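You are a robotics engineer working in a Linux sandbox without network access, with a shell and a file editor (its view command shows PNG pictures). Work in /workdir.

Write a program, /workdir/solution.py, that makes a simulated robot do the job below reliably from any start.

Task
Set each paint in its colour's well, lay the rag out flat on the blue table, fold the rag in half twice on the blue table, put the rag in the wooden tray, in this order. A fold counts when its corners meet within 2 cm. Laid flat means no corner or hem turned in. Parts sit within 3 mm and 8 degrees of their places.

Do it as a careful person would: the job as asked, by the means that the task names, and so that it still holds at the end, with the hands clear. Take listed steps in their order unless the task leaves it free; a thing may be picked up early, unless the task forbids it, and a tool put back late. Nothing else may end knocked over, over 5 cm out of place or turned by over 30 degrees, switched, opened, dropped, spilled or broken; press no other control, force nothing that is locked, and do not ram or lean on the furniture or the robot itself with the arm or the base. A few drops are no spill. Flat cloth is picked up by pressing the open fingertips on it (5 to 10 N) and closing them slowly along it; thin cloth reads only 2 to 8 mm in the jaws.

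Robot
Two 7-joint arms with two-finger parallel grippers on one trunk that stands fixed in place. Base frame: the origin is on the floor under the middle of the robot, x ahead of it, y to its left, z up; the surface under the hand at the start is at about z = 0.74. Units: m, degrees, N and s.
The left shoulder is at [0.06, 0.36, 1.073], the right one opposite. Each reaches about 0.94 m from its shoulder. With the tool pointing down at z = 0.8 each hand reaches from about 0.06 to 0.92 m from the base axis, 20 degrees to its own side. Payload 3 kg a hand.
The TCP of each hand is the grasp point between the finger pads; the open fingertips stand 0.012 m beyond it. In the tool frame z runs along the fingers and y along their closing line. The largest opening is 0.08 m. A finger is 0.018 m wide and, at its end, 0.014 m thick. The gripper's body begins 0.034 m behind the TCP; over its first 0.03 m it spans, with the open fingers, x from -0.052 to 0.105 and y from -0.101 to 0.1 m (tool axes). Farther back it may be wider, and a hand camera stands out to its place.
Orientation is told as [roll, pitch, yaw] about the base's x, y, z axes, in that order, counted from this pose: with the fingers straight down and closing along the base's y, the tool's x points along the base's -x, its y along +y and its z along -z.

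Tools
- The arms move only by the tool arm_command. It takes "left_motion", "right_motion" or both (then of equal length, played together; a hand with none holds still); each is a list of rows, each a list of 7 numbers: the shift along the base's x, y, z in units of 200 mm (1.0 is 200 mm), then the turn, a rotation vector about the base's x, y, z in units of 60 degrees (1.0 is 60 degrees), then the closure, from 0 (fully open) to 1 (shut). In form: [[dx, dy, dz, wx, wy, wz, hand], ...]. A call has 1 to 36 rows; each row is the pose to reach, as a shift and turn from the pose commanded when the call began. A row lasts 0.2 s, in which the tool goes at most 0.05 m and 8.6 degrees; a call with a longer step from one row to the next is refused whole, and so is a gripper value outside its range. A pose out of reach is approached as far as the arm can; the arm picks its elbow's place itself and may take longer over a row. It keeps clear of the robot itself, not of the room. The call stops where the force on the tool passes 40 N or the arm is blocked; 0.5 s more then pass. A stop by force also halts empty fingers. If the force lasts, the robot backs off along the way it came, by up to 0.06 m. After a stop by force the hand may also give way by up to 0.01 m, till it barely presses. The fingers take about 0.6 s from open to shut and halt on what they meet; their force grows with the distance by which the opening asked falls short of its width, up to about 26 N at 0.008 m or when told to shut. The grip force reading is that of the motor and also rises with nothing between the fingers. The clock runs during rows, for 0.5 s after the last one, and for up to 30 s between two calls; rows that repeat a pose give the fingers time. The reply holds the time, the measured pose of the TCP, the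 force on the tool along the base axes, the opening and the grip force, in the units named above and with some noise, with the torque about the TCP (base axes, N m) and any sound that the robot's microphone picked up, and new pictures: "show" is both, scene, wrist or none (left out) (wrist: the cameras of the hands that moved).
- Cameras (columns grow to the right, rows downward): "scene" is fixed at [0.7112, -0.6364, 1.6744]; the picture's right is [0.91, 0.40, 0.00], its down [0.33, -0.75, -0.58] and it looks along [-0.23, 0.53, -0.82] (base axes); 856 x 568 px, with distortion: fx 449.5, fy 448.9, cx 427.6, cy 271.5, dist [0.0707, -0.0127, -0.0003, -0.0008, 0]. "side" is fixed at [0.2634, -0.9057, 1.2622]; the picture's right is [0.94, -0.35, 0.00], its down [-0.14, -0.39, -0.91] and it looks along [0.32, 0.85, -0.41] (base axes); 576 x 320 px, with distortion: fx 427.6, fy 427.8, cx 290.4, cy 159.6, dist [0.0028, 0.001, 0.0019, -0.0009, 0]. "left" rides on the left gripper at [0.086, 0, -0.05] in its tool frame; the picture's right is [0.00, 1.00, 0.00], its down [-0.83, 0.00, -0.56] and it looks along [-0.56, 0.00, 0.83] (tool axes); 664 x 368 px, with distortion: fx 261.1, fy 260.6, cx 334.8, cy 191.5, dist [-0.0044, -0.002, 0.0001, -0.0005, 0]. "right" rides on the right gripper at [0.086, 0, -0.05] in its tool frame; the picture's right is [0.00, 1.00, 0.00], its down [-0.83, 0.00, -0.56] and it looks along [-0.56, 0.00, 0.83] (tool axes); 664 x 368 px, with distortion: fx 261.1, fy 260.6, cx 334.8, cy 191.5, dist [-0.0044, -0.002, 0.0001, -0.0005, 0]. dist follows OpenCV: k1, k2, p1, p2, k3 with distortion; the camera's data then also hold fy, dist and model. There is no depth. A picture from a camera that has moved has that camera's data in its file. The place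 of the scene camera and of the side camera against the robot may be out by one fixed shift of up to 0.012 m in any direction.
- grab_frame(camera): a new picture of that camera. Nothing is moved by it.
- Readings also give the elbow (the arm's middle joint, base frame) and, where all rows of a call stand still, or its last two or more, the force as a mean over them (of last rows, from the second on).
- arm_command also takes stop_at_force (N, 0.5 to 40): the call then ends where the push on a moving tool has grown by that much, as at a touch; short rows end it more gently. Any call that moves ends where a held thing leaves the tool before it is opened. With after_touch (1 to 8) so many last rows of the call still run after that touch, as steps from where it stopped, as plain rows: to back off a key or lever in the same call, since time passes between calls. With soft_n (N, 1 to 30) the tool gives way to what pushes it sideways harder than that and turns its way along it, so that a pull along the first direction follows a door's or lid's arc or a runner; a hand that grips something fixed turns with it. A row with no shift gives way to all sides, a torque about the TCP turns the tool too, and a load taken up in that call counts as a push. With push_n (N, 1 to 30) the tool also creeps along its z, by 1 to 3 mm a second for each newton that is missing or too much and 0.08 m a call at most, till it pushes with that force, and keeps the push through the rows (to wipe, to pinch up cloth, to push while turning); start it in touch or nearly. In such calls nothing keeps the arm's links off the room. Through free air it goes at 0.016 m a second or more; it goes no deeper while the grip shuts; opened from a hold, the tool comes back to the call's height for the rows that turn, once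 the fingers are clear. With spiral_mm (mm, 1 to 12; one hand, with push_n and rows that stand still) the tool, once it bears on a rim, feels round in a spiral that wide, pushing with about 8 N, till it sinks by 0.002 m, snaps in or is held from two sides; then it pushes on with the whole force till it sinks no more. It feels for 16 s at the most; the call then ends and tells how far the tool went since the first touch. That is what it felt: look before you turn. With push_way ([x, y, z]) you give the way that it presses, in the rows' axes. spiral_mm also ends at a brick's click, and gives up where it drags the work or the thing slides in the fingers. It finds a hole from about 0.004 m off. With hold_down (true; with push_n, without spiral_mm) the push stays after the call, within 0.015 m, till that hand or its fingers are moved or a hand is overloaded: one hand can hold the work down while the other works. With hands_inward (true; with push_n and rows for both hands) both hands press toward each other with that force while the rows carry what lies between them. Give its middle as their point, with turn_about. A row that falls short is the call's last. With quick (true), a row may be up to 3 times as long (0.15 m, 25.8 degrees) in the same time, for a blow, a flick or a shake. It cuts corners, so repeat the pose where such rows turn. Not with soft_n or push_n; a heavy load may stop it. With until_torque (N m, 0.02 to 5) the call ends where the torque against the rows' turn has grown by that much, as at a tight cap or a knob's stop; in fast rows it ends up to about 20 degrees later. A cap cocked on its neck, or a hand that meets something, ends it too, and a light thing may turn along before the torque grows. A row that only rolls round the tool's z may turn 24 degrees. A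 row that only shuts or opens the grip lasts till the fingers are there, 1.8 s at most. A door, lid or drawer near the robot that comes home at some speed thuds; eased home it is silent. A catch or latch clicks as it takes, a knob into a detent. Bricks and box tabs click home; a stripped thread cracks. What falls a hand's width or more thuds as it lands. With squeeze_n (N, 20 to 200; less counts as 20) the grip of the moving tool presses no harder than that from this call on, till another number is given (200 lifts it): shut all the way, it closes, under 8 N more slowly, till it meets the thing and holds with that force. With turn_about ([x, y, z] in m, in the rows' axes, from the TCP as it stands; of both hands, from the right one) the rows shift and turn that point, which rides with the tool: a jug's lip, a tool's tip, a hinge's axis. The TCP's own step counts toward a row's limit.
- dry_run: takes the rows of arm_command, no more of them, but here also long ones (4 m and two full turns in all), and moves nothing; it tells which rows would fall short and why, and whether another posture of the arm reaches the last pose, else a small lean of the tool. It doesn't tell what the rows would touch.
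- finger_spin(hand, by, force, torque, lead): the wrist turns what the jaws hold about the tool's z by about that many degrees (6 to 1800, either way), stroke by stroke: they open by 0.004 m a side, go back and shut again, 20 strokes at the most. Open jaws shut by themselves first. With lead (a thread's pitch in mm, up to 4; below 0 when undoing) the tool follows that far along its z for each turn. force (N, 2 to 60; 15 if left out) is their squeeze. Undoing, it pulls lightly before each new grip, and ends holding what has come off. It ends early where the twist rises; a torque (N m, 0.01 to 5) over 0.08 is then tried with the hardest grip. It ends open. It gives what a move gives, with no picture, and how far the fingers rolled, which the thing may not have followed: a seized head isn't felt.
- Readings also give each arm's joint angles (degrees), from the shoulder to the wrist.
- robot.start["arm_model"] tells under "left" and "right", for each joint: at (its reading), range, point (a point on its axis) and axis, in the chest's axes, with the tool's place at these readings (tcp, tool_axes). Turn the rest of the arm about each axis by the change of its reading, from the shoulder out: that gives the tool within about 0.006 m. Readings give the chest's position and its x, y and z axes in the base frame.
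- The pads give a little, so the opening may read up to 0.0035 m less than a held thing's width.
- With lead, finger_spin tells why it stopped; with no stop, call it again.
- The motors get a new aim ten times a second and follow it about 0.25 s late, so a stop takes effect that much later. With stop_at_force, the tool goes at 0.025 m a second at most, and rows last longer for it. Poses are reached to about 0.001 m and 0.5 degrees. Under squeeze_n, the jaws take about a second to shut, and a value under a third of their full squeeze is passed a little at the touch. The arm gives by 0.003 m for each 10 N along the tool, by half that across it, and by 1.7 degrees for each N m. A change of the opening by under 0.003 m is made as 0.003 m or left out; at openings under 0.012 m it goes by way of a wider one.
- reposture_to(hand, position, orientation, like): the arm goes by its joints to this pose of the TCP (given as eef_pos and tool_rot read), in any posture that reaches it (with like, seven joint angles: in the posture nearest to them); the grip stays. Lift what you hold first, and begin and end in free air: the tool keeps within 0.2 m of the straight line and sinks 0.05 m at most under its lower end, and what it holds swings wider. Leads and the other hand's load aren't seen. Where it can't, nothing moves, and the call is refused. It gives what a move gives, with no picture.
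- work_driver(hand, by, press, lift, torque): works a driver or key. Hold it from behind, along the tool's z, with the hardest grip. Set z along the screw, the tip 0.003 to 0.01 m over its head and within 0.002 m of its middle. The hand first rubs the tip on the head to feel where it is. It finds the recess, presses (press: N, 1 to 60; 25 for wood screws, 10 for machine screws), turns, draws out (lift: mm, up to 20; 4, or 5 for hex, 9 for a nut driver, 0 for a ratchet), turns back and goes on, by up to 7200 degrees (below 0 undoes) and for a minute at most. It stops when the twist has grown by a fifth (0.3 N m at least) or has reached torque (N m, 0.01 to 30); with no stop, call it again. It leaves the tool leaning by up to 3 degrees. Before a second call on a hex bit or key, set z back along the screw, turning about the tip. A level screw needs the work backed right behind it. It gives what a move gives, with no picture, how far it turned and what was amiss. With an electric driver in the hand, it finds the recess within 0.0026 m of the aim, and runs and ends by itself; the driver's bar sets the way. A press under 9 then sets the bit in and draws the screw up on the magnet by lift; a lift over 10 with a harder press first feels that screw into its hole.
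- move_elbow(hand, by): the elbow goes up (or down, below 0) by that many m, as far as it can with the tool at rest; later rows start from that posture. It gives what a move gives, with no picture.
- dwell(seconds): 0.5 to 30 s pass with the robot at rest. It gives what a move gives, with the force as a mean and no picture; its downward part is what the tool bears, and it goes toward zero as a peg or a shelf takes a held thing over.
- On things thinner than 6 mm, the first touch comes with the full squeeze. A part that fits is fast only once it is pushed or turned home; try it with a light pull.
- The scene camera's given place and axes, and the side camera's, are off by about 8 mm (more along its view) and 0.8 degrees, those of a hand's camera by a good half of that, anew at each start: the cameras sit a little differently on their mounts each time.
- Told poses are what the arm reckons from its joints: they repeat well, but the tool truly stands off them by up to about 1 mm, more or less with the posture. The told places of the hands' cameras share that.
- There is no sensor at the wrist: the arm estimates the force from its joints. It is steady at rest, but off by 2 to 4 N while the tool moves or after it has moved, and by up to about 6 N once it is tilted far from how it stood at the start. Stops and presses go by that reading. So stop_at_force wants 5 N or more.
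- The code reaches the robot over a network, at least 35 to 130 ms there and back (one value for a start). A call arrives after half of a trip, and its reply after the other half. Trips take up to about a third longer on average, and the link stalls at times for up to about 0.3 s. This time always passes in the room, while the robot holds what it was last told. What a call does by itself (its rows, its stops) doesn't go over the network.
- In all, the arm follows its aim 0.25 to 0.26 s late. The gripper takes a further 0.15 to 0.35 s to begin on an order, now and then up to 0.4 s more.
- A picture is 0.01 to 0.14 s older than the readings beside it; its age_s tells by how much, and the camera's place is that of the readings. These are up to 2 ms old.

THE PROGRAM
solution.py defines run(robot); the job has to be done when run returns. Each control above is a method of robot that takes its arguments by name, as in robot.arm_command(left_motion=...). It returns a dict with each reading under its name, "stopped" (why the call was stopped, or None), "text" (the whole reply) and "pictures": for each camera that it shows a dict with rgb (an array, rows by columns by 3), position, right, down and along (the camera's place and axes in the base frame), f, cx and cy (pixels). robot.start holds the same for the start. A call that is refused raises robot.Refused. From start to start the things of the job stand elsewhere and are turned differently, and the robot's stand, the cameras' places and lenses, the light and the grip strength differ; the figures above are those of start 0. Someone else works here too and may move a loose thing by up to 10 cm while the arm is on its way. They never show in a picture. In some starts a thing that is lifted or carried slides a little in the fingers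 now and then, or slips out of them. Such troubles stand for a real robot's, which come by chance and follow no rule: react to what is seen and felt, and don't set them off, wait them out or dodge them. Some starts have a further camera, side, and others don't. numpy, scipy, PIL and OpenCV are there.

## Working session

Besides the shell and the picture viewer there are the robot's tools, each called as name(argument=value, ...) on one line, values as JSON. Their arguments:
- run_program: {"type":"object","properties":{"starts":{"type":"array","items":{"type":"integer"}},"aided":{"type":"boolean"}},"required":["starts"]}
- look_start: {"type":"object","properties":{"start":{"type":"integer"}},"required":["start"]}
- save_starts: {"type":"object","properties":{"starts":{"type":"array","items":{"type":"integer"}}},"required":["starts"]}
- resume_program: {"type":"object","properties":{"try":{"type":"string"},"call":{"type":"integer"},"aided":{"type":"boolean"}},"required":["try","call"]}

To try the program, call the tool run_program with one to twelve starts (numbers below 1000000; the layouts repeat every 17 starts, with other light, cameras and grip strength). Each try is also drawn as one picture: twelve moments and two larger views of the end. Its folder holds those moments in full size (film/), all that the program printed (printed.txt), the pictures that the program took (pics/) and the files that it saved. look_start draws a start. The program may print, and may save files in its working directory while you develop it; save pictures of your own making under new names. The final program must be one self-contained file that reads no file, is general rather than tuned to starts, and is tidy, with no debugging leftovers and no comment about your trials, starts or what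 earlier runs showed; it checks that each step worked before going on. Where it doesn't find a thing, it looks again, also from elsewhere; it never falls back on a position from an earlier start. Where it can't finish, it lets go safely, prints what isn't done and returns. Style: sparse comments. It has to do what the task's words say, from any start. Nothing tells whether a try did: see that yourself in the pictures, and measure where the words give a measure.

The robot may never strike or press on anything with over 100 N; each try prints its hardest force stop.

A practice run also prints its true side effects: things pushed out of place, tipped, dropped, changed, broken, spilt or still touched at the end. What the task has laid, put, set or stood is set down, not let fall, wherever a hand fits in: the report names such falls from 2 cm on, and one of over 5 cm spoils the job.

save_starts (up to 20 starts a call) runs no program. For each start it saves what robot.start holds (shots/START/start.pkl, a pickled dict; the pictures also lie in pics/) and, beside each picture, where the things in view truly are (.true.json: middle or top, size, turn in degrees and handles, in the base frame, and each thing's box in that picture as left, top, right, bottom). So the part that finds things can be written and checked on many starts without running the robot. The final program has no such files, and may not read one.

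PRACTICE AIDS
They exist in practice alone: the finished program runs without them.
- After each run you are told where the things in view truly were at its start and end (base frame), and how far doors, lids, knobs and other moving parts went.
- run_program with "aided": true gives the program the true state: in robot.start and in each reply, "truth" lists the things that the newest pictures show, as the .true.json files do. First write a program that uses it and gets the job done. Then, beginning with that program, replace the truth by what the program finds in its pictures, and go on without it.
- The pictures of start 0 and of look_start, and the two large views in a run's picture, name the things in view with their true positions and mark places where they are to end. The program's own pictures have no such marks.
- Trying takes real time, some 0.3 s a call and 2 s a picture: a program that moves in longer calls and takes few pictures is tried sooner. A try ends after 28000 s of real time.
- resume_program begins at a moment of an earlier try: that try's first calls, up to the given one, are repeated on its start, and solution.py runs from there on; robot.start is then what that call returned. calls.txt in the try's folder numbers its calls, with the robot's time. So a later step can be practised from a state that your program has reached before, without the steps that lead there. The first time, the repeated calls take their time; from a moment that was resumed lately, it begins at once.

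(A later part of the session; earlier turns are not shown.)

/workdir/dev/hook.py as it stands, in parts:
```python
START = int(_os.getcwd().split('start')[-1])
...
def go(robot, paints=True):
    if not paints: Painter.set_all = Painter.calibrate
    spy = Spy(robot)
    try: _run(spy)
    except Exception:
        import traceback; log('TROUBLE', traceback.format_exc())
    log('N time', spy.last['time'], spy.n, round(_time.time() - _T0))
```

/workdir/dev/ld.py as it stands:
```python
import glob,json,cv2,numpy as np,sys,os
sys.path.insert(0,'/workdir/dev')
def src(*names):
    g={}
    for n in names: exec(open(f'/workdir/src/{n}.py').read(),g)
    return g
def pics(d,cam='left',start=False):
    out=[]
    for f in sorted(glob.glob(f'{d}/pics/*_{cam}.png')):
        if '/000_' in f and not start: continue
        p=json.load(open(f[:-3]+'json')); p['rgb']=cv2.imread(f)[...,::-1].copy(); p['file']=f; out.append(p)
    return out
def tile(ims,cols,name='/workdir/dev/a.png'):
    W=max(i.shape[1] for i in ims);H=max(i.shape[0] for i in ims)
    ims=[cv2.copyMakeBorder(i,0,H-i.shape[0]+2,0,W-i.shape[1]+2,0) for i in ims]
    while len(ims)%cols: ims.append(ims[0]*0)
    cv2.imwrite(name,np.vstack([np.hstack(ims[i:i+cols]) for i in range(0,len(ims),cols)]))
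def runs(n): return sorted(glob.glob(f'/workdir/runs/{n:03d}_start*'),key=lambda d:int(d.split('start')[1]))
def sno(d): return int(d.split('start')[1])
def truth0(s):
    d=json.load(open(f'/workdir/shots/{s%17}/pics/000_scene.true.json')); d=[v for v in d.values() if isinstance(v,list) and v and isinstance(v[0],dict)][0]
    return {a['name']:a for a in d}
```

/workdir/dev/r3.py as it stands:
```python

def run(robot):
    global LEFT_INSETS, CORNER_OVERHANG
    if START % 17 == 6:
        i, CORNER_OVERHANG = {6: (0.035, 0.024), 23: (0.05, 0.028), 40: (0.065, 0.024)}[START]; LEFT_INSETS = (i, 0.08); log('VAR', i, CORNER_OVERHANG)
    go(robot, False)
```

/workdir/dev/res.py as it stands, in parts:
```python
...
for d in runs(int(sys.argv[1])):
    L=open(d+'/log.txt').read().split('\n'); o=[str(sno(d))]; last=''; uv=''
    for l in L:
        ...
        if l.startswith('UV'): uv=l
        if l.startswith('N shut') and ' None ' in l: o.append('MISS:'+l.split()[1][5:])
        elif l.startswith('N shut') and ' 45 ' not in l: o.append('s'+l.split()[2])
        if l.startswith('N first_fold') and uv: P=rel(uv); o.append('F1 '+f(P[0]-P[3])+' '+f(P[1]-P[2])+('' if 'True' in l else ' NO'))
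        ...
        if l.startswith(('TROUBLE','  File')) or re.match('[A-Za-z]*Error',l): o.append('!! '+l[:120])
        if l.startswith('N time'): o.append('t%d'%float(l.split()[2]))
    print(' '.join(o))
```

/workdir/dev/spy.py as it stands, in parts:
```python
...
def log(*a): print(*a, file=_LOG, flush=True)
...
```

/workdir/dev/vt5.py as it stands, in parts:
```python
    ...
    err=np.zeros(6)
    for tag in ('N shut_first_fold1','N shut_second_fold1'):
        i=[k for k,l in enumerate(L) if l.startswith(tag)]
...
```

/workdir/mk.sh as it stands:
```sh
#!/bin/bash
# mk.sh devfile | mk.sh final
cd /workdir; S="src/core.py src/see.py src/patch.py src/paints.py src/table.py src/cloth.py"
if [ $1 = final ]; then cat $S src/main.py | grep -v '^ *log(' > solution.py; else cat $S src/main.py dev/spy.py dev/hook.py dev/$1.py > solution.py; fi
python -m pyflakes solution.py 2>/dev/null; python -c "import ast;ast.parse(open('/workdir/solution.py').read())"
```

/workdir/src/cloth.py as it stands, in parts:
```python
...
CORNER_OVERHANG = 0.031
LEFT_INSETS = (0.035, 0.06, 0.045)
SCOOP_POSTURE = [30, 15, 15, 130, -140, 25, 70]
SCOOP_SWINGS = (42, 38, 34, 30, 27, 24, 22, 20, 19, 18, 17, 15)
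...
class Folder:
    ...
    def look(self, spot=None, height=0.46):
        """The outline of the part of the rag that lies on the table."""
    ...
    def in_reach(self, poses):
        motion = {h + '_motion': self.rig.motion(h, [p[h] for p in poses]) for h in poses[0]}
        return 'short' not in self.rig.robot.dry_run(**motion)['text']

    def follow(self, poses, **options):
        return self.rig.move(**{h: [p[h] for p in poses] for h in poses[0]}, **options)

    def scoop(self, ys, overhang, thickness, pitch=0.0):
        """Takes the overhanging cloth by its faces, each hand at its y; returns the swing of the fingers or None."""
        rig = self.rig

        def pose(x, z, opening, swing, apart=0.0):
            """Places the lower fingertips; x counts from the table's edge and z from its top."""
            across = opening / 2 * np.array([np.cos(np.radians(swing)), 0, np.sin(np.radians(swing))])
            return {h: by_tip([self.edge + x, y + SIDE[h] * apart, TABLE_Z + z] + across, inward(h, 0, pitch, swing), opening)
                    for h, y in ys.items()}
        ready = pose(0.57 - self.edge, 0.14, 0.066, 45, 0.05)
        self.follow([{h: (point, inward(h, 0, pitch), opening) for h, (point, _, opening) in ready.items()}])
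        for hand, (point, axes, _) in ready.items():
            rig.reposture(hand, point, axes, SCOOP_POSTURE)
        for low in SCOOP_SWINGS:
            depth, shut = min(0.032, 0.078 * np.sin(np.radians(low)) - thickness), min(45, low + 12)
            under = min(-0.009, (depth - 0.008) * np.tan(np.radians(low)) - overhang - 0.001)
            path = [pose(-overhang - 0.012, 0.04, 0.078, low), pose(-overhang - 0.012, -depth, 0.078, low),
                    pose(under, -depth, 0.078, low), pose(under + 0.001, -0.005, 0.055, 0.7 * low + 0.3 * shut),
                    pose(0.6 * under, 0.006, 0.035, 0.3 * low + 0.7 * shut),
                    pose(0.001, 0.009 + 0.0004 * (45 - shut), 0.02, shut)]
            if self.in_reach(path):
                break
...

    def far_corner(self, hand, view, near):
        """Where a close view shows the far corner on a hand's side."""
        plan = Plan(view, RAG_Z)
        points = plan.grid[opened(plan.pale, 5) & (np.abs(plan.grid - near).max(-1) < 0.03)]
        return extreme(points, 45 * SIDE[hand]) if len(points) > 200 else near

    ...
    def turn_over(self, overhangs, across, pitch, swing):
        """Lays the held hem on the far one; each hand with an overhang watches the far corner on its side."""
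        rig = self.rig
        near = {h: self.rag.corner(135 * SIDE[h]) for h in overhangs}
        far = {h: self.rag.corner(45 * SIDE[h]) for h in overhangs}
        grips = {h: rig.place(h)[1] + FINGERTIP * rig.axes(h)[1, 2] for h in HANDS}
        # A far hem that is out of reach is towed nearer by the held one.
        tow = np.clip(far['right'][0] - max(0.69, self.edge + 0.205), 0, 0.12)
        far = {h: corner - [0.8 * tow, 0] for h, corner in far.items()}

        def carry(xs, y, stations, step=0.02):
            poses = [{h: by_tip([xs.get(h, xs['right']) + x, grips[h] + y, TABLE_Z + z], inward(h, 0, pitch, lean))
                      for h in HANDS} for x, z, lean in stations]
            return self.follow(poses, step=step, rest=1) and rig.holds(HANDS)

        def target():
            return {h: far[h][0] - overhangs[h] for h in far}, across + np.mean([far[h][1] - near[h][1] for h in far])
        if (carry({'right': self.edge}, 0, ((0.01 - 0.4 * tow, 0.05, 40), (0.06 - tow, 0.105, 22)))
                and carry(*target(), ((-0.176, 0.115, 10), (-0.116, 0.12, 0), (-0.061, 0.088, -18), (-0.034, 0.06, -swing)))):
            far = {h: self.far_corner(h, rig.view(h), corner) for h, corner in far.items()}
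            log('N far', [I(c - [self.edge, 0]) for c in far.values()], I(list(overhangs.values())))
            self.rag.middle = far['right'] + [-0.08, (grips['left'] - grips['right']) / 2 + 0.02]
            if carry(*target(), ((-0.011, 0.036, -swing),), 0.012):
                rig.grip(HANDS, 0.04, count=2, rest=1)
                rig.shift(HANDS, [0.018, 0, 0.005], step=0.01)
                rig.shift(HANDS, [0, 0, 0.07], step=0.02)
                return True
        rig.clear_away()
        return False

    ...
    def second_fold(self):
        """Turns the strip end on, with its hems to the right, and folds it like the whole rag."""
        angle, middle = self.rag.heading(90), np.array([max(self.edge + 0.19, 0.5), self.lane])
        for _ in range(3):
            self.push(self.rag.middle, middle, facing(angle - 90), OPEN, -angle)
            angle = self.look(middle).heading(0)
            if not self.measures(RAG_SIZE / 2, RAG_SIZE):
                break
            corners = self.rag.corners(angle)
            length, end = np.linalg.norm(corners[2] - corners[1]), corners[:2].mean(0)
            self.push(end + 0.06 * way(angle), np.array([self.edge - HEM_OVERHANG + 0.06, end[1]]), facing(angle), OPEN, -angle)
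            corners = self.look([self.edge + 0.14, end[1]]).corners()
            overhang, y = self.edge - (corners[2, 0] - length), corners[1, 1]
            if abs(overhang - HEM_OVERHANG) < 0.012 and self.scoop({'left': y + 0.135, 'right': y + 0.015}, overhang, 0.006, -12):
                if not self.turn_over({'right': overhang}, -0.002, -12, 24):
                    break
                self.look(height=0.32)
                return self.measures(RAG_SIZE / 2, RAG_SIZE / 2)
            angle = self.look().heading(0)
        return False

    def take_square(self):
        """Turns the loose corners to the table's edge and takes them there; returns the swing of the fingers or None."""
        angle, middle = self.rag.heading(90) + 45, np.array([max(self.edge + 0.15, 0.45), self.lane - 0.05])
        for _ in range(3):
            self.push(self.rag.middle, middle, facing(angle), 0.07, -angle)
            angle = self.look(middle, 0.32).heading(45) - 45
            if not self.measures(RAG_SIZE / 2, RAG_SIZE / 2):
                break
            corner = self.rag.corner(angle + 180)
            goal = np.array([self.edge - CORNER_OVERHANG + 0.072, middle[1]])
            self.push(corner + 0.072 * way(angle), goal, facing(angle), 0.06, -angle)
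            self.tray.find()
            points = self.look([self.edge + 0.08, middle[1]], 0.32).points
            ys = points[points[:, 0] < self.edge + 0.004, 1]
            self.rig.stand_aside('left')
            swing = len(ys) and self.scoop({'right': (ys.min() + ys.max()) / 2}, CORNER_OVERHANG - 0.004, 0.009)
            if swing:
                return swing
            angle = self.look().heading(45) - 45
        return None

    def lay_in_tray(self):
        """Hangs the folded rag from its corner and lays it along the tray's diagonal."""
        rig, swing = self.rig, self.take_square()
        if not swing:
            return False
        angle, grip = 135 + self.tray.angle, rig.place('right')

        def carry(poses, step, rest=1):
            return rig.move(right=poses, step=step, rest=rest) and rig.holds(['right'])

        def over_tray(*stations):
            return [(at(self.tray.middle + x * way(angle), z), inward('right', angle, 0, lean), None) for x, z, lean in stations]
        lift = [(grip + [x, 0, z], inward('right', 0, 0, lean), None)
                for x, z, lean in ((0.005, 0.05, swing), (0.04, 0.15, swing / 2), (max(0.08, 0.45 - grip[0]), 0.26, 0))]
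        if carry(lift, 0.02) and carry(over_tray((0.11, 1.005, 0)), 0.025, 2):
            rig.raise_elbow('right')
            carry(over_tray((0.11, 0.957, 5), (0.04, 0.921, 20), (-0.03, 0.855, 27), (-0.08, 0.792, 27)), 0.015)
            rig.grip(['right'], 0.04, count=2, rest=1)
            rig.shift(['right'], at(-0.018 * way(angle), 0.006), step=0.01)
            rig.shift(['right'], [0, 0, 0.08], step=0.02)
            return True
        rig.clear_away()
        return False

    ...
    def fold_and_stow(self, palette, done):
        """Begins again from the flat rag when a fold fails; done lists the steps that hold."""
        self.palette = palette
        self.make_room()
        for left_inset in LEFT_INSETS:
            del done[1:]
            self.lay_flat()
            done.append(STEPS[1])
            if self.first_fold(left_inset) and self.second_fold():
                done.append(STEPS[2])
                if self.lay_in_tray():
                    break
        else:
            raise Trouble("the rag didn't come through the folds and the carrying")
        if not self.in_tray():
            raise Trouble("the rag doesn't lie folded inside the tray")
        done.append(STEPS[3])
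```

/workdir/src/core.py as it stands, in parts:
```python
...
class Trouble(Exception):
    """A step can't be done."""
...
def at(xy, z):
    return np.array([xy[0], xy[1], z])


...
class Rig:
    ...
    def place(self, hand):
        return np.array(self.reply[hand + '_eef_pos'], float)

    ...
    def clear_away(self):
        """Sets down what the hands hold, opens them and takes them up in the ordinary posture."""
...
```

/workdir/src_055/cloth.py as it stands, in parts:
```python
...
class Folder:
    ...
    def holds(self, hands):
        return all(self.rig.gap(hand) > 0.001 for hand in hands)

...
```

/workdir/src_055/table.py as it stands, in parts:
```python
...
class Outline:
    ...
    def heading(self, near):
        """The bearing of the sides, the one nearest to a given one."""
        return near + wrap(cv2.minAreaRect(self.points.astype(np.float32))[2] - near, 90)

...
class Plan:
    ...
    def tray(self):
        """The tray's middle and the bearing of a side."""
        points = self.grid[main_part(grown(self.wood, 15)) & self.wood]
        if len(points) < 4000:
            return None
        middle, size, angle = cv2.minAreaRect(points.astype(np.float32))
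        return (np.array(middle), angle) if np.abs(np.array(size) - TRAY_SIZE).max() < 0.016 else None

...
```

```bash
cd /workdir && python - <<'E'
p='src/cloth.py'; s=open(p).read()
def cut(a,b,new):
    global s
    i=s.index(a); j=s.index(b,i) if b else len(s); s=s[:i]+new+s[j:]
def rep(a,b):
    global s
    assert a in s,a; s=s.replace(a,b)
rep('each hand at its y; returns the swing of the fingers or None."""','each hand at its y."""')
cut('        for low in SCOOP_SWINGS:','    def far_corner','''        # Near the robot's body the fingers can't swing far while they are low, so they finish the swing higher up.
        for low in SCOOP_SWINGS:
            depth, high = min(0.032, 0.078 * np.sin(np.radians(low)) - thickness), min(45, low + 12)
            under = min(-0.009, (depth + 0.002) * np.tan(np.radians(low)) - overhang + 0.001)
            rise = 0.0026 * max(30 - low, 0)
            path = [pose(-overhang - 0.012, 0.04, 0.078, low), pose(-overhang - 0.012, -depth, 0.078, low),
                    pose(under, -depth, 0.078, low), pose(under + 0.001, -0.005, 0.055, 0.7 * low + 0.3 * high),
                    pose(0.6 * under, 0.006, 0.035, 0.3 * low + 0.7 * high),
                    pose(0.001, 0.009 + 0.0004 * (45 - high), 0.02 + 0.3 * rise, high),
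                    pose(0.001 + 0.55 * rise, 0.009 + max(rise, 0.0004 * (45 - high)), 0.02, 45)]
            if not RISE: path[-2:] = [pose(0.001, 0.009 + 0.0004 * (45 - high), 0.02, high)]
            if self.in_reach([{h: (p - [0, 0, 0.003], a, o) for h, (p, a, o) in step.items()} for step in path]):
                break
        else:
            raise Trouble("the hands can't get under the table's edge")
        log('N low', low)
        if self.follow(path[:1]) and self.follow(path[1:3], step=0.018, rest=1) and self.follow(path[3:], count=2, rest=1):
            rig.grip(ys, 0, rest=1, squeeze_n=26)
            if rig.holds(ys):
                return True
            self.follow(path[:2:-1], count=2)
        self.follow([path[1], path[0], ready], step=0.02)
        rig.clear_away()
        return False

''')
rep("((0.01 - 0.4 * tow, 0.05, 40), (0.06 - tow, 0.105, 22))","((0.012 - 0.4 * tow, 0.052, 40), (0.06 - tow, 0.105, 22))")
rep("((-0.011, 0.036, -swing),)","((-0.01, 0.036, -swing),)")
rep("overhang}, -0.002, -12, 24)","overhang}, -0.006, -12, 24)")
rep('and takes them there; returns the swing of the fingers or None."""','and takes them there."""')
rep('''            swing = len(ys) and self.scoop({'right': (ys.min() + ys.max()) / 2}, CORNER_OVERHANG - 0.004, 0.009)
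            if swing:
                return swing
            angle = self.look().heading(45) - 45
        return None
''','''            if len(ys) and self.scoop({'right': (ys.min() + ys.max()) / 2}, CORNER_OVERHANG - 0.004, 0.009):
                return True
            angle = self.look().heading(45) - 45
        return False
''')
rep('''        rig, swing = self.rig, self.take_square()
        if not swing:
            return False
        angle, grip = 135 + self.tray.angle, rig.place('right')
''','''        rig, angle = self.rig, 135 + self.tray.angle
        grip = at([self.edge, rig.place('right')[1]], 0.765)
''')
rep("((0.005, 0.05, swing), (0.04, 0.15, swing / 2),","((0.005, 0.05, 45), (0.04, 0.15, 22),")
rep("if self.lay_in_tray():","if self.take_square() and self.lay_in_tray():")
rep("LEFT_INSETS =","RISE = True\nLEFT_INSETS =")
open(p,'w').write(s)
s=open('dev/res.py').read()
s=s.replace("' None ' in l","' False ' in l").replace("elif l.startswith('N shut') and ' 45 ' not in l: o.append('s'+l.split()[2])","if l.startswith('N low') and l!='N low 42': o.append('s'+l.split()[2])")
s=s.replace("        if l.startswith('N time')","        if l.startswith('check'): ck.append(l)\n        if l.startswith('pan '): np_+=1\n        if l.startswith('N table') and ck: o.insert(1,f'P{np_}/{len(ck)}')\n        if l.startswith('N time')").replace("last=''; uv=''","last=''; uv=''; ck=[]; np_=0").replace("o.append('t%d'%float(l.split()[2]))","o.append('t%d/%s'%(float(l.split()[2]),l.split()[4]))")
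open('dev/res.py','w').write(s)
open('dev/r3.py','w').write('''
def run(robot):
    global LEFT_INSETS, CORNER_OVERHANG, RISE
    if START % 17 == 6:
        i, CORNER_OVERHANG, RISE = {6: (0.035, 0.031, 1), 23: (0.035, 0.026, 1), 40: (0.05, 0.026, 1), 57: (0.035, 0.031, 0), 74: (0.035, 0.026, 0), 91: (0.025, 0.031, 1)}[START]; LEFT_INSETS = (i, 0.06, 0.045); log('VAR', i, CORNER_OVERHANG, RISE)
    go(robot, START % 17 != 6)
''')
E
grep -h -A1 'N shut_take_square' -B3 runs/057_start9/log.txt | head -3 | cut -c1-80; ./mk.sh r3 && python dev/fake.py 2>&1 | cut -c1-150 | tail -4
```

```text
#195 pic right
#196 t=376.6 (6s) 2 squeeze_n=26
    r [0.3953, -0.0463, 0.7647] [-45.4, -0.1, 89.9] F=[3.0, -1.8, 0.3] gap=0.004
TRAY [549 -82] -62 None
N time 0.0 198 7
Done
198 calls
```

run_program(starts=[6,23,40,57,74,91,1,3,8,11,15,16], aided=true)

```text
start 6: the program ran to its end; ended at 580 s after 335 calls; force stops 1, the hardest at 40 N; side effects: none; picture: runs/058_start6/film.png
truly, at the start (base frame, m): enamel palette middle [0.499, 0.372, 0.745], turned 59.0 degrees; paint pan middle [0.314, 0.455, 0.751], turned -86.0 degrees; paint pan middle [0.321, 0.362, 0.751], turned -81.0 degrees; paint pan middle [0.307, 0.547, 0.751], turned -91.0 degrees; paint pan middle [0.31, 0.501, 0.751], turned -81.0 degrees; paint pan middle [0.317, 0.408, 0.751], turned -91.0 degrees; rag middle [0.467, 0.144, 0.75], its own corners [[0.326, 0.244, 0.741], [0.329, 0.07, 0.744], [0.614, 0.023, 0.741], [0.604, 0.235, 0.741]], 59% lying open; blue table top [0.595, 0.14, 0.74], turned 90.0 degrees; cloth tray top [0.512, -0.154, 0.745], turned -74.0 degrees; wooden tray middle [0.512, -0.154, 0.755], turned -74.0 degrees; grey paint tray middle [0.314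, 0.455, 0.745], turned -86.0 degrees
truly, at the end (base frame, m): enamel palette middle [0.499, 0.372, 0.745], turned 59.0 degrees; paint pan middle [0.314, 0.455, 0.751], turned -86.0 degrees; paint pan middle [0.321, 0.362, 0.751], turned -81.0 degrees; paint pan middle [0.307, 0.547, 0.751], turned -91.0 degrees; paint pan middle [0.31, 0.501, 0.751], turned -81.0 degrees; paint pan middle [0.317, 0.408, 0.751], turned -91.0 degrees; rag middle [0.383, 0.022, 0.745], its own corners [[0.234, 0.16, 0.712], [0.254, -0.154, 0.742], [0.533, -0.023, 0.743], [0.532, 0.166, 0.749]], 77% lying open; blue table top [0.595, 0.14, 0.74], turned 90.0 degrees; cloth tray top [0.515, -0.154, 0.745], turned -74.0 degrees; grey paint tray middle [0.314, 0.455, 0.745], turned -86.0 degrees; wooden tray middle [0.515, -0.154, 0.755], turned -74.0 degrees
Stopped: the rag didn't come through the folds and the carrying
Not done: fold the rag twice, put the rag in the wooden tray

start 23: the program ran to its end; ended at 563 s after 334 calls; force stops 1, the hardest at 40 N; side effects: none; picture: runs/058_start23/film.png
truly, at the start (base frame, m): enamel palette middle [0.499, 0.372, 0.745], turned 59.0 degrees; paint pan middle [0.314, 0.455, 0.751], turned -86.0 degrees; paint pan middle [0.32, 0.362, 0.751], turned -81.0 degrees; paint pan middle [0.307, 0.548, 0.751], turned -91.0 degrees; paint pan middle [0.31, 0.501, 0.751], turned -81.0 degrees; paint pan middle [0.317, 0.409, 0.751], turned -91.0 degrees; rag middle [0.467, 0.144, 0.75], its own corners [[0.325, 0.244, 0.741], [0.329, 0.07, 0.744], [0.614, 0.023, 0.741], [0.604, 0.236, 0.741]], 59% lying open; blue table top [0.595, 0.14, 0.74], turned 90.0 degrees; cloth tray top [0.512, -0.154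, 0.745], turned -74.0 degrees; wooden tray middle [0.512, -0.154, 0.755], turned -74.0 degrees; grey paint tray middle [0.314, 0.455, 0.745], turned -86.0 degrees
truly, at the end (base frame, m): enamel palette middle [0.499, 0.372, 0.745], turned 59.0 degrees; paint pan middle [0.314, 0.455, 0.751], turned -86.0 degrees; paint pan middle [0.32, 0.362, 0.751], turned -81.0 degrees; paint pan middle [0.307, 0.548, 0.751], turned -91.0 degrees; paint pan middle [0.31, 0.501, 0.751], turned -81.0 degrees; paint pan middle [0.317, 0.409, 0.751], turned -91.0 degrees; rag middle [0.387, 0.022, 0.745], its own corners [[0.227, 0.159, 0.723], [0.269, -0.155, 0.747], [0.534, -0.017, 0.749], [0.539, 0.16, 0.741]], 75% lying open; blue table top [0.595, 0.14, 0.74], turned 90.0 degrees; cloth tray top [0.515, -0.148, 0.745], turned -75.0 degrees; grey paint tray middle [0.314, 0.455, 0.745], turned -86.0 degrees; wooden tray middle [0.515, -0.148, 0.755], turned -75.0 degrees
Stopped: the rag didn't come through the folds and the carrying
Not done: fold the rag twice, put the rag in the wooden tray

start 40: the program ran to its end; ended at 595 s after 347 calls; force stops 1, the hardest at 40 N; side effects: none; picture: runs/058_start40/film.png
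truly, at the start (base frame, m): enamel palette middle [0.499, 0.372, 0.745], turned 59.0 degrees; paint pan middle [0.314, 0.455, 0.751], turned -86.0 degrees; paint pan middle [0.32, 0.362, 0.751], turned -81.0 degrees; paint pan middle [0.307, 0.548, 0.751], turned -91.0 degrees; paint pan middle [0.31, 0.501, 0.751], turned -81.0 degrees; paint pan middle [0.317, 0.409, 0.751], turned -91.0 degrees; rag middle [0.467, 0.144, 0.75], its own corners [[0.325, 0.244, 0.741], [0.329, 0.07, 0.744], [0.614, 0.023, 0.741], [0.604, 0.236, 0.741]], 59% lying open; blue table top [0.595, 0.14, 0.74], turned 90.0 degrees; cloth tray top [0.512, -0.154, 0.745], turned -74.0 degrees; wooden tray middle [0.512, -0.154, 0.755], turned -74.0 degrees; grey paint tray middle [0.314, 0.455, 0.745], turned -86.0 degrees
truly, at the end (base frame, m): enamel palette middle [0.499, 0.372, 0.745], turned 59.0 degrees; paint pan middle [0.314, 0.455, 0.751], turned -86.0 degrees; paint pan middle [0.32, 0.362, 0.751], turned -81.0 degrees; paint pan middle [0.307, 0.548, 0.751], turned -91.0 degrees; paint pan middle [0.31, 0.501, 0.751], turned -81.0 degrees; paint pan middle [0.317, 0.409, 0.751], turned -91.0 degrees; rag middle [0.377, 0.031, 0.743], its own corners [[0.236, 0.162, 0.699], [0.25, -0.152, 0.742], [0.531, -0.024, 0.741], [0.511, 0.198, 0.741]], 82% lying open; blue table top [0.595, 0.14, 0.74], turned 90.0 degrees; cloth tray top [0.513, -0.156, 0.745], turned -74.0 degrees; grey paint tray middle [0.314, 0.455, 0.745], turned -86.0 degrees; wooden tray middle [0.513, -0.156, 0.755], turned -74.0 degrees
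Stopped: the rag didn't come through the folds and the carrying
Not done: fold the rag twice, put the rag in the wooden tray

start 57: the program ran to its end; ended at 422 s after 247 calls; force stops 0; side effects: none; picture: runs/058_start57/film.png
truly, at the start (base frame, m): enamel palette middle [0.499, 0.372, 0.745], turned 59.0 degrees; paint pan middle [0.314, 0.455, 0.751], turned -86.0 degrees; paint pan middle [0.321, 0.362, 0.751], turned -81.0 degrees; paint pan middle [0.307, 0.547, 0.751], turned -91.0 degrees; paint pan middle [0.31, 0.501, 0.751], turned -81.0 degrees; paint pan middle [0.317, 0.408, 0.751], turned -91.0 degrees; rag middle [0.467, 0.144, 0.75], its own corners [[0.326, 0.244, 0.741], [0.329, 0.07, 0.744], [0.614, 0.023, 0.741], [0.604, 0.235, 0.741]], 59% lying open; blue table top [0.595, 0.14, 0.74], turned 90.0 degrees; cloth tray top [0.512, -0.154, 0.745], turned -74.0 degrees; wooden tray middle [0.512, -0.154, 0.755], turned -74.0 degrees; grey paint tray middle [0.314, 0.455, 0.745], turned -86.0 degrees
truly, at the end (base frame, m): enamel palette middle [0.499, 0.372, 0.745], turned 59.0 degrees; paint pan middle [0.314, 0.455, 0.751], turned -86.0 degrees; paint pan middle [0.321, 0.362, 0.751], turned -81.0 degrees; paint pan middle [0.307, 0.547, 0.751], turned -91.0 degrees; paint pan middle [0.31, 0.501, 0.751], turned -81.0 degrees; paint pan middle [0.317, 0.408, 0.751], turned -91.0 degrees; rag middle [0.506, -0.124, 0.757], its own corners [[0.476, -0.242, 0.748], [0.467, -0.241, 0.747], [0.453, -0.242, 0.752], [0.435, -0.044, 0.743]], 31% lying open; blue table top [0.595, 0.14, 0.74], turned 90.0 degrees; cloth tray top [0.509, -0.151, 0.745], turned -74.0 degrees; grey paint tray middle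 [0.314, 0.455, 0.745], turned -86.0 degrees; wooden tray middle [0.509, -0.151, 0.755], turned -74.0 degrees
Stopped: the rag doesn't lie folded inside the tray
Not done: put the rag in the wooden tray

start 74: the program ran to its end; ended at 410 s after 243 calls; force stops 0; side effects: none; picture: runs/058_start74/film.png
truly, at the start (base frame, m): enamel palette middle [0.499, 0.372, 0.745], turned 59.0 degrees; paint pan middle [0.314, 0.455, 0.751], turned -86.0 degrees; paint pan middle [0.321, 0.362, 0.751], turned -81.0 degrees; paint pan middle [0.307, 0.547, 0.751], turned -91.0 degrees; paint pan middle [0.31, 0.501, 0.751], turned -81.0 degrees; paint pan middle [0.317, 0.408, 0.751], turned -91.0 degrees; rag middle [0.467, 0.144, 0.75], its own corners [[0.326, 0.244, 0.741], [0.329, 0.07, 0.744], [0.614, 0.023, 0.741], [0.604, 0.235, 0.741]], 59% lying open; blue table top [0.595, 0.14, 0.74], turned 90.0 degrees; cloth tray top [0.512, -0.154, 0.745], turned -74.0 degrees; wooden tray middle [0.512, -0.154, 0.755], turned -74.0 degrees; grey paint tray middle [0.314, 0.455, 0.745], turned -86.0 degrees
truly, at the end (base frame, m): enamel palette middle [0.499, 0.372, 0.745], turned 59.0 degrees; paint pan middle [0.314, 0.455, 0.751], turned -86.0 degrees; paint pan middle [0.321, 0.362, 0.751], turned -81.0 degrees; paint pan middle [0.307, 0.547, 0.751], turned -91.0 degrees; paint pan middle [0.31, 0.501, 0.751], turned -81.0 degrees; paint pan middle [0.317, 0.408, 0.751], turned -91.0 degrees; rag middle [0.508, -0.168, 0.751], its own corners [[0.453, -0.264, 0.75], [0.454, -0.261, 0.755], [0.45, -0.254, 0.761], [0.454, -0.26, 0.746]], 27% lying open; blue table top [0.595, 0.14, 0.74], turned 90.0 degrees; cloth tray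 top [0.506, -0.159, 0.745], turned -74.0 degrees; grey paint tray middle [0.314, 0.455, 0.745], turned -86.0 degrees; wooden tray middle [0.506, -0.159, 0.755], turned -74.0 degrees
Done

start 91: the program ran to its end; ended at 493 s after 271 calls; force stops 1, the hardest at 40 N; side effects: none; picture: runs/058_start91/film.png
truly, at the start (base frame, m): enamel palette middle [0.499, 0.372, 0.745], turned 59.0 degrees; paint pan middle [0.314, 0.455, 0.751], turned -86.0 degrees; paint pan middle [0.32, 0.362, 0.751], turned -81.0 degrees; paint pan middle [0.307, 0.548, 0.751], turned -91.0 degrees; paint pan middle [0.31, 0.501, 0.751], turned -81.0 degrees; paint pan middle [0.317, 0.409, 0.751], turned -91.0 degrees; rag middle [0.467, 0.144, 0.75], its own corners [[0.325, 0.244, 0.741], [0.329, 0.07, 0.744], [0.614, 0.023, 0.741], [0.604, 0.236, 0.741]], 59% lying open; blue table top [0.595, 0.14, 0.74], turned 90.0 degrees; cloth tray top [0.512, -0.154, 0.745], turned -74.0 degrees; wooden tray middle [0.512, -0.154, 0.755], turned -74.0 degrees; grey paint tray middle [0.314, 0.455, 0.745], turned -86.0 degrees
truly, at the end (base frame, m): enamel palette middle [0.499, 0.372, 0.745], turned 59.0 degrees; paint pan middle [0.314, 0.455, 0.751], turned -86.0 degrees; paint pan middle [0.32, 0.362, 0.751], turned -81.0 degrees; paint pan middle [0.307, 0.548, 0.751], turned -91.0 degrees; paint pan middle [0.31, 0.501, 0.751], turned -81.0 degrees; paint pan middle [0.317, 0.409, 0.751], turned -91.0 degrees; rag middle [0.426, 0.034, 0.745], its own corners [[0.26, 0.174, 0.741], [0.3, -0.14, 0.742], [0.572, -0.012, 0.752], [0.579, 0.175, 0.741]], 75% lying open; blue table top [0.595, 0.14, 0.74], turned 90.0 degrees; cloth tray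 top [0.51, -0.156, 0.745], turned -74.0 degrees; grey paint tray middle [0.314, 0.455, 0.745], turned -86.0 degrees; wooden tray middle [0.51, -0.156, 0.755], turned -74.0 degrees
Stopped: the rag didn't come through the folds and the carrying
Not done: fold the rag twice, put the rag in the wooden tray

start 1: the program ran to its end; ended at 556 s after 307 calls; force stops 0; side effects: none; picture: runs/058_start1/film.png
truly, at the start (base frame, m): enamel palette middle [0.578, 0.441, 0.745], turned -78.0 degrees; paint pan middle [0.404, 0.49, 0.751], turned -69.0 degrees; paint pan middle [0.437, 0.404, 0.751], turned -64.0 degrees; paint pan middle [0.371, 0.577, 0.751], turned -74.0 degrees; paint pan middle [0.387, 0.534, 0.751], turned -64.0 degrees; paint pan middle [0.421, 0.447, 0.751], turned -74.0 degrees; rag middle [0.517, 0.194, 0.751], its own corners [[0.376, 0.294, 0.741], [0.38, 0.12, 0.744], [0.659, 0.072, 0.741], [0.654, 0.285, 0.741]], 57% lying open; blue table top [0.645, 0.19, 0.74], turned 90.0 degrees; cloth tray top [0.501, -0.035, 0.745], turned -96.0 degrees; wooden tray middle [0.501, -0.035, 0.755], turned -96.0 degrees; grey paint tray middle [0.404, 0.49, 0.745], turned -69.0 degrees
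truly, at the end (base frame, m): enamel palette middle [0.577, 0.44, 0.745], turned -78.0 degrees; paint pan middle [0.569, 0.526, 0.752], turned -78.0 degrees; paint pan middle [0.579, 0.484, 0.752], turned -78.0 degrees; paint pan middle [0.587, 0.443, 0.752], turned -78.0 degrees; paint pan middle [0.596, 0.401, 0.752], turned -78.0 degrees; paint pan middle [0.605, 0.358, 0.752], turned -78.0 degrees; rag middle [0.493, -0.028, 0.75], its own corners [[0.412, -0.101, 0.749], [0.408, -0.096, 0.75], [0.406, -0.091, 0.758], [0.411, -0.095, 0.746]], 27% lying open; blue table top [0.645, 0.19, 0.74], turned 90.0 degrees; cloth tray top [0.501, -0.029, 0.745], turned -97.0 degrees; grey paint tray middle [0.404, 0.49, 0.745], turned -69.0 degrees
Done

start 3: the program ran to its end; ended at 576 s after 308 calls; force stops 0; side effects: none; picture: runs/058_start3/film.png
truly, at the start (base frame, m): enamel palette middle [0.725, 0.496, 0.745], turned 147.0 degrees; paint pan middle [0.518, 0.484, 0.751], turned -90.0 degrees; paint pan middle [0.518, 0.391, 0.751], turned -85.0 degrees; paint pan middle [0.518, 0.577, 0.751], turned -95.0 degrees; paint pan middle [0.518, 0.53, 0.751], turned -85.0 degrees; paint pan middle [0.518, 0.438, 0.751], turned -95.0 degrees; rag middle [0.667, 0.194, 0.75], its own corners [[0.526, 0.294, 0.741], [0.529, 0.12, 0.744], [0.814, 0.073, 0.741], [0.804, 0.285, 0.741]], 59% lying open; blue table top [0.795, 0.19, 0.74], turned 90.0 degrees; cloth tray top [0.716, -0.063, 0.745], turned -87.0 degrees; wooden tray middle [0.716, -0.063, 0.755], turned -87.0 degrees; grey paint tray middle [0.518, 0.484, 0.745], turned -90.0 degrees
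truly, at the end (base frame, m): enamel palette middle [0.726, 0.497, 0.745], turned 147.0 degrees; paint pan middle [0.792, 0.441, 0.752], turned -33.0 degrees; paint pan middle [0.756, 0.465, 0.752], turned -33.0 degrees; paint pan middle [0.72, 0.488, 0.752], turned -34.0 degrees; paint pan middle [0.684, 0.512, 0.752], turned -33.0 degrees; paint pan middle [0.648, 0.535, 0.752], turned -33.0 degrees; rag middle [0.714, -0.061, 0.75], its own corners [[0.64, -0.148, 0.75], [0.642, -0.144, 0.751], [0.642, -0.136, 0.757], [0.643, -0.139, 0.746]], 27% lying open; blue table top [0.795, 0.19, 0.74], turned 90.0 degrees; cloth tray top [0.718, -0.06, 0.745], turned -87.0 degrees; grey paint tray middle [0.518, 0.484, 0.745], turned -90.0 degrees
Done

start 8: the program ran to its end; ended at 545 s after 297 calls; force stops 0; side effects: none; picture: runs/058_start8/film.png
truly, at the start (base frame, m): enamel palette middle [0.585, 0.395, 0.745], turned -96.0 degrees; paint pan middle [0.461, 0.417, 0.751], turned -96.0 degrees; paint pan middle [0.45, 0.324, 0.751], turned -91.0 degrees; paint pan middle [0.471, 0.509, 0.751], turned -101.0 degrees; paint pan middle [0.466, 0.463, 0.751], turned -91.0 degrees; paint pan middle [0.456, 0.37, 0.751], turned -101.0 degrees; rag middle [0.567, 0.145, 0.752], its own corners [[0.426, 0.244, 0.741], [0.43, 0.07, 0.744], [0.705, 0.035, 0.769], [0.703, 0.236, 0.741]], 55% lying open; blue table top [0.695, 0.14, 0.74], turned 90.0 degrees; cloth tray top [0.582, -0.078, 0.745], turned -81.0 degrees; wooden tray middle [0.582, -0.078, 0.755], turned -81.0 degrees; grey paint tray middle [0.461, 0.417, 0.745], turned -96.0 degrees
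truly, at the end (base frame, m): enamel palette middle [0.584, 0.395, 0.745], turned -97.0 degrees; paint pan middle [0.604, 0.479, 0.752], turned -97.0 degrees; paint pan middle [0.599, 0.436, 0.752], turned -96.0 degrees; paint pan middle [0.594, 0.394, 0.752], turned -97.0 degrees; paint pan middle [0.589, 0.351, 0.752], turned -97.0 degrees; paint pan middle [0.584, 0.308, 0.752], turned -97.0 degrees; rag middle [0.581, -0.087, 0.75], its own corners [[0.522, -0.179, 0.753], [0.523, -0.175, 0.754], [0.518, -0.171, 0.76], [0.52, -0.175, 0.746]], 26% lying open; blue table top [0.695, 0.14, 0.74], turned 90.0 degrees; cloth tray top [0.581, -0.077, 0.745], turned -82.0 degrees; grey paint tray middle [0.461, 0.417, 0.745], turned -96.0 degrees; wooden tray middle [0.581, -0.077, 0.755], turned -82.0 degrees
Done

start 11: the program ran to its end; ended at 522 s after 298 calls; force stops 0; side effects: none; picture: runs/058_start11/film.png
truly, at the start (base frame, m): enamel palette middle [0.632, 0.472, 0.745], turned -14.0 degrees; paint pan middle [0.429, 0.47, 0.751], turned -98.0 degrees; paint pan middle [0.416, 0.378, 0.751], turned -93.0 degrees; paint pan middle [0.442, 0.562, 0.751], turned -103.0 degrees; paint pan middle [0.435, 0.516, 0.751], turned -93.0 degrees; paint pan middle [0.423, 0.424, 0.751], turned -103.0 degrees; rag middle [0.567, 0.144, 0.75], its own corners [[0.425, 0.244, 0.741], [0.429, 0.07, 0.744], [0.714, 0.023, 0.741], [0.704, 0.236, 0.741]], 59% lying open; blue table top [0.695, 0.14, 0.74], turned 90.0 degrees; cloth tray top [0.485, -0.171, 0.745], turned -91.0 degrees; wooden tray middle [0.485, -0.171, 0.755], turned -91.0 degrees; grey paint tray middle [0.429, 0.47, 0.745], turned -98.0 degrees
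truly, at the end (base frame, m): enamel palette middle [0.632, 0.472, 0.745], turned -14.0 degrees; paint pan middle [0.551, 0.502, 0.752], turned -14.0 degrees; paint pan middle [0.592, 0.492, 0.752], turned -14.0 degrees; paint pan middle [0.635, 0.482, 0.752], turned -13.0 degrees; paint pan middle [0.676, 0.472, 0.752], turned -14.0 degrees; paint pan middle [0.718, 0.462, 0.752], turned -13.0 degrees; rag middle [0.477, -0.186, 0.75], its own corners [[0.401, -0.263, 0.753], [0.398, -0.259, 0.754], [0.396, -0.253, 0.76], [0.398, -0.256, 0.746]], 27% lying open; blue table top [0.695, 0.14, 0.74], turned 90.0 degrees; cloth tray top [0.487, -0.17, 0.745], turned -92.0 degrees; grey paint tray middle [0.429, 0.47, 0.745], turned -98.0 degrees; wooden tray middle [0.487, -0.17, 0.755], turned -92.0 degrees
Done

start 15: the program ran to its end; ended at 523 s after 301 calls; force stops 0; side effects: none; picture: runs/058_start15/film.png
truly, at the start (base frame, m): enamel palette middle [0.669, 0.414, 0.745], turned 155.0 degrees; paint pan middle [0.461, 0.435, 0.751], turned -89.0 degrees; paint pan middle [0.462, 0.342, 0.751], turned -84.0 degrees; paint pan middle [0.459, 0.527, 0.751], turned -94.0 degrees; paint pan middle [0.46, 0.481, 0.751], turned -84.0 degrees; paint pan middle [0.461, 0.388, 0.751], turned -94.0 degrees; rag middle [0.617, 0.145, 0.752], its own corners [[0.476, 0.244, 0.741], [0.479, 0.07, 0.744], [0.754, 0.023, 0.741], [0.753, 0.237, 0.741]], 57% lying open; blue table top [0.745, 0.14, 0.74], turned 90.0 degrees; cloth tray top [0.635, -0.104, 0.745], turned -63.0 degrees; wooden tray middle [0.635, -0.104, 0.755], turned -63.0 degrees; grey paint tray middle [0.461, 0.435, 0.745], turned -89.0 degrees
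truly, at the end (base frame, m): enamel palette middle [0.669, 0.414, 0.745], turned 155.0 degrees; paint pan middle [0.742, 0.368, 0.752], turned -25.0 degrees; paint pan middle [0.704, 0.386, 0.752], turned -25.0 degrees; paint pan middle [0.665, 0.405, 0.752], turned -25.0 degrees; paint pan middle [0.626, 0.423, 0.752], turned -25.0 degrees; paint pan middle [0.587, 0.441, 0.752], turned -25.0 degrees; rag middle [0.633, -0.113, 0.75], its own corners [[0.599, -0.218, 0.746], [0.6, -0.213, 0.753], [0.599, -0.211, 0.757], [0.596, -0.214, 0.746]], 27% lying open; blue table top [0.745, 0.14, 0.74], turned 90.0 degrees; cloth tray top [0.638, -0.105, 0.745], turned -64.0 degrees; grey paint tray middle [0.461, 0.435, 0.745], turned -89.0 degrees; wooden tray middle [0.638, -0.105, 0.755], turned -64.0 degrees
Done

start 16: the program ran to its end; ended at 578 s after 317 calls; force stops 0; side effects: none; picture: runs/058_start16/film.png
truly, at the start (base frame, m): enamel palette middle [0.633, 0.579, 0.745], turned -103.0 degrees; paint pan middle [0.483, 0.574, 0.751], turned -86.0 degrees; paint pan middle [0.49, 0.481, 0.751], turned -81.0 degrees; paint pan middle [0.476, 0.666, 0.751], turned -91.0 degrees; paint pan middle [0.479, 0.62, 0.751], turned -81.0 degrees; paint pan middle [0.486, 0.527, 0.751], turned -91.0 degrees; rag middle [0.616, 0.246, 0.754], its own corners [[0.476, 0.337, 0.741], [0.481, 0.172, 0.746], [0.752, 0.115, 0.741], [0.751, 0.337, 0.741]], 57% lying open; blue table top [0.745, 0.24, 0.74], turned 90.0 degrees; cloth tray top [0.59, 0.034, 0.745], turned -67.0 degrees; wooden tray middle [0.59, 0.034, 0.755], turned -67.0 degrees; grey paint tray middle [0.483, 0.574, 0.745], turned -86.0 degrees
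truly, at the end (base frame, m): enamel palette middle [0.631, 0.502, 0.745], turned -103.0 degrees; paint pan middle [0.66, 0.584, 0.752], turned -104.0 degrees; paint pan middle [0.65, 0.542, 0.752], turned -103.0 degrees; paint pan middle [0.641, 0.5, 0.752], turned -103.0 degrees; paint pan middle [0.631, 0.458, 0.752], turned -103.0 degrees; paint pan middle [0.621, 0.416, 0.752], turned -102.0 degrees; rag middle [0.587, 0.028, 0.75], its own corners [[0.554, -0.074, 0.747], [0.544, -0.07, 0.751], [0.543, -0.068, 0.754], [0.545, -0.072, 0.746]], 27% lying open; blue table top [0.745, 0.24, 0.74], turned 90.0 degrees; cloth tray top [0.592, 0.036, 0.745], turned -68.0 degrees; grey paint tray middle [0.483, 0.574, 0.745], turned -86.0 degrees
Done
```

```bash
cd /workdir/dev && python res.py 58
```

```text
1 P5/5 e296 s30 F1 -5,2,11 1,2,2 s34 | F2 3,5,2 6,0,5 3,-1,12 =12 s30 | T 3,4,3 4,-1,4 2,-4,12 =13 t556/906
3 P5/5 e446 F1 -1,4,6 -1,4,2 | F2 5,0,6 7,2,7 4,2,12 =12 | T 8,4,4 4,2,5 0,-2,12 =13 t575/945
6 <0.035 0.031 1> e245 s18 MISS:first_fold1 F1 -313,5,-20 -318,2,0 NO s18 MISS:first_fold2 F1 -314,6,-20 -318,3,1 NO {STOP row 1 (right hand): 40 N } s19 MISS:first_fold3 F1 -312,6,-22 -319,4,0 NO !! TROUBLE the rag didn't come through the folds and the carrying t579/891
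8 P5/5 e345 F1 -5,3,12 -2,-2,1 | F2 4,4,7 8,4,9 1,2,14 =14 | T 1,4,7 -1,2,8 -2,-4,14 =14 t545/893
11 P5/5 e346 F1 -5,2,14 0,0,2 | F2 5,4,8 6,0,12 0,-1,14 =14 | T 2,6,6 2,2,8 0,-3,14 =14 t521/853
15 P5/5 e396 F1 -4,5,2 2,4,2 | F2 5,4,1 5,1,7 4,3,12 =12 | T 2,4,1 -1,4,7 -2,2,11 =11 t522/859
16 P5/5 e395 F1 -9,2,8 1,2,2 | F2 2,8,5 0,-1,7 -2,0,9 =9 | T -1,8,2 0,-2,5 -2,-3,8 =13 t577/932
23 <0.035 0.026 1> e246 s18 MISS:first_fold1 F1 -314,0,-12 -318,1,3 NO s18 MISS:first_fold2 F1 -315,-1,-12 -319,1,2 NO {STOP row 1 (left hand): 40 N } s18 MISS:first_fold3 F1 -316,1,-11 -319,3,2 NO !! TROUBLE the rag didn't come through the folds and the carrying t562/865
40 <0.05 0.026 1> e246 s18 MISS:first_fold1 F1 -311,-2,-12 -318,0,2 NO {STOP row 1 (right hand): 40 N } s18 MISS:first_fold2 F1 -313,-1,-12 -319,-1,1 NO s18 MISS:first_fold3 F1 -312,1,-12 -318,0,0 NO !! TROUBLE the rag didn't come through the folds and the carrying t594/933
57 <0.035 0.031 0> e246 s18 F1 -11,-2,10 -5,5,4 s18 | F2 -1,11,3 -3,6,4 -4,-1,9 =13 s20 | T 169,148,6 173,140,6 181,129,11 =225 NO False [157 244] !! TROUBLE the rag doesn't lie folded inside the tray t421/757
74 <0.035 0.026 0> e246 {STOP row 6 (left hand): the held thing left the tool; the commanded pose is now the measur} s18 F1 -1,3,6 -2,1,2 s18 | F2 4,1,4 5,6,10 -1,4,14 =14 s20 | T 4,0,5 1,0,9 -2,-7,15 =16 t410/760
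91 <0.025 0.031 1> e245 s18 MISS:first_fold1 F1 -310,-2,-11 -318,3,2 NO F1 -314,-19,-9 -317,-19,4 NO {STOP row 1 (left hand): 40 N } F1 -318,-1,0 -318,0,3 NO !! TROUBLE the rag didn't come through the folds and the carrying t493/742
```

```bash
cd /workdir && grep -h '^N shut_first' runs/058_start{6,23,40,91}/log.txt | tr '\n' ';' | sed 's/N shut_first_//g'; echo; for d in runs/057_start{6,40,9,16,2} runs/058_start{57,74,1,3,8,11,15,16}; do echo -n "${d#runs/} "; grep -hE '^UV (take_square2|shut_take_square1)' $d/log.txt | sed -E 's/UV [a-z_0-9]+//; s/ v \[[^]]*\]//; s/ max.*//; s/  */ /g' | tr '\n' '|'; echo; done; grep -B8 -A3 'left the tool' runs/058_start74/log.txt | cut -c1-150 | sed -E 's/q=.*//'
```

```text
fold1 False 0.0797 0.0797;fold2 False 0.08 0.08;fold3 False 0.08 0.079;fold1 False 0.0796 0.08;fold2 False 0.08 0.08;fold3 False 0.0799 0.08;fold1 False 0.0801 0.0788;fold2 False 0.0801 0.0801;fold3 False 0.079 0.0801;fold1 False 0.0796 0.0794;
057_start6  u [-16 -15 -18 -22] z [ 4 5 12 -1]| u [ 1 0 -2 1] z [31 34 40 31]|
057_start40  u [-17 -17 -19 -21] z [ 4 5 13 -9]| u [ 1 0 -2 9] z [33 37 42 18]|
057_start9  u [-28 -29 -27 -23] z [-4 5 12 -4]| u [-13 -14 -15 -6] z [36 38 41 28]|
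057_start16  u [-29 -27 -20 -26] z [ 6 7 16 -3]| u [-14 -13 -11 -7] z [38 39 37 31]|
057_start2  u [-30 -28 -26 -25] z [ 4 6 13 -11]| u [-14 -13 -13 -9] z [38 39 40 32]|
058_start57  u [-23 -25 -28 -25] z [ 4 4 9 -15]| u [ 4 -1 -6 -20] z [ 26 35 45 -17]|
058_start74  u [-24 -20 -18 -19] z [ 5 11 13 -5]| u [-3 -2 -1 2] z [40 41 41 31]|
058_start1  u [-24 -30 -28 -21] z [ -2 5 12 -11]| u [-10 -15 -15 -6] z [35 41 43 31]|
058_start3  u [-30 -29 -27 -23] z [ 2 4 11 -9]| u [-15 -15 -14 -6] z [38 40 40 29]|
058_start8  u [-25 -27 -24 -21] z [ 6 8 14 -7]| u [-12 -13 -12 -6] z [36 38 39 29]|
058_start11  u [-26 -29 -25 -21] z [ 6 9 13 -7]| u [-13 -15 -14 -6] z [36 41 41 29]|
058_start15  u [-27 -29 -27 -23] z [ -2 7 12 -10]| u [-13 -15 -15 -7] z [35 39 40 30]|
058_start16  u [-23 -28 -27 -25] z [ -2 6 8 -10]| u [-10 -14 -14 -9] z [34 38 39 31]|
    r [0.596, 0.034, 0.7541] [0.0, 0.1, 93.0] F=[-0.4, -0.7, -0.1] gap=0.0438 gf=0.0 
    STOP stopped in row 1 (right hand): the force on the tool changed by as much as was asked; the commanded pose now lies on the row's line, as far a
#46 t=72.1 (2s) 2 push_n=7
    l [0.5856, 0.2228, 0.7537] [-0.3, 0.1, -86.9] F=[-0.5, 0.3, 5.4] gap=0.0442 gf=0.3 
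    r [0.5962, 0.0339, 0.7536] [0.2, 0.0, 93.1] F=[-0.9, -1.3, 10.3] gap=0.0442 gf=0.6 
#47 t=74.5 (7s) 6 push_n=7
    l [0.5863, 0.2222, 0.7543] [-0.5, 0.0, -86.6] F=[0.5, 1.0, 1.8] gap=0.0106 gf=0.6 
    r [0.5954, 0.0336, 0.7538] [0.2, 0.0, 92.9] F=[-0.7, -2.2, 2.5] gap=0.0106 gf=0.9 
    STOP stopped in row 6 (left hand): the held thing left the tool; the commanded pose is now the measured one
#48 t=80.4 (17s) 3 push_n=7 squeeze_n=26
    l [0.5864, 0.222, 0.754] [-0.5, 0.0, -86.6] F=[-0.3, 1.0, 7.0] gap=0.0035 gf=6.6 
    r [0.5965, 0.034, 0.7539] [0.1, -0.1, 92.9] F=[-1.7, -0.3, 6.8] gap=0.0029 gf=6.8 
```

```bash
cd /workdir && for s in 6 23 40 91; do grep -B3 -E 'STOP.*40 N' runs/058_start$s/log.txt | cut -c1-130 | sed -E 's/ gf=.*//'; grep -E '^>>|STOP.*40 N' runs/058_start$s/log.txt | grep -B2 STOP | head -2 | tr '\n' ' '; echo; done
```

```text
    STOP stopped in row 1 (left hand): the force on the tool changed by as much as was asked; the commanded pose now lies on the r
#224 t=426.5 (5s) 1 stop_at_force=6
    r [0.3314, -0.1379, 0.7544] [-0.4, 0.1, 90.2] F=[0.0, 0.8, 3.2] gap=0.0
    STOP stopped in row 1 (right hand): the force on the tool passed its limit at 40 N (the readings are from after the stop); the
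>> look from draw_on_table >> look from draw_on_table 
    STOP stopped in row 1 (left hand): the force on the tool changed by as much as was asked; the commanded pose now lies on the r
#245 t=456.7 (1s) 1 stop_at_force=6
    r [0.567, -0.1485, 0.7749] [0.0, 0.0, 90.2] F=[0.8, 1.7, -0.5] gap=0.0
    STOP stopped in row 1 (left hand): the force on the tool passed its limit at 40 N (the readings are from after the stop); the 
>> look from lay_flat >> look from lay_flat 
#141 t=257.7 (2s) 2 push_n=4
    l [0.3289, 0.1404, 0.7541] [0.1, -0.1, -90.2] F=[0.8, 0.9, 1.4] gap=0.0
    r [0.3295, -0.133, 0.7545] [0.0, 0.0, 90.0] F=[-0.2, -0.8, 0.0] gap=0.0
    STOP stopped in row 1 (right hand): the force on the tool passed its limit at 40 N (the readings are from after the stop); the
>> look from draw_on_table >> look from draw_on_table 
#238 t=449.7 (2s) 6 push_n=4
    l [0.3141, 0.1524, 0.7536] [0.1, -0.1, -89.8] F=[-0.2, 3.8, 11.1] gap=0.0
    r [0.3153, -0.1314, 0.7538] [-0.1, -0.2, 90.2] F=[-0.1, 1.5, 2.6] gap=0.0
    STOP stopped in row 1 (left hand): the force on the tool passed its limit at 40 N (the readings are from after the stop); the 
>> look from lay_flat >> first_fold from fold_and_stow 
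```

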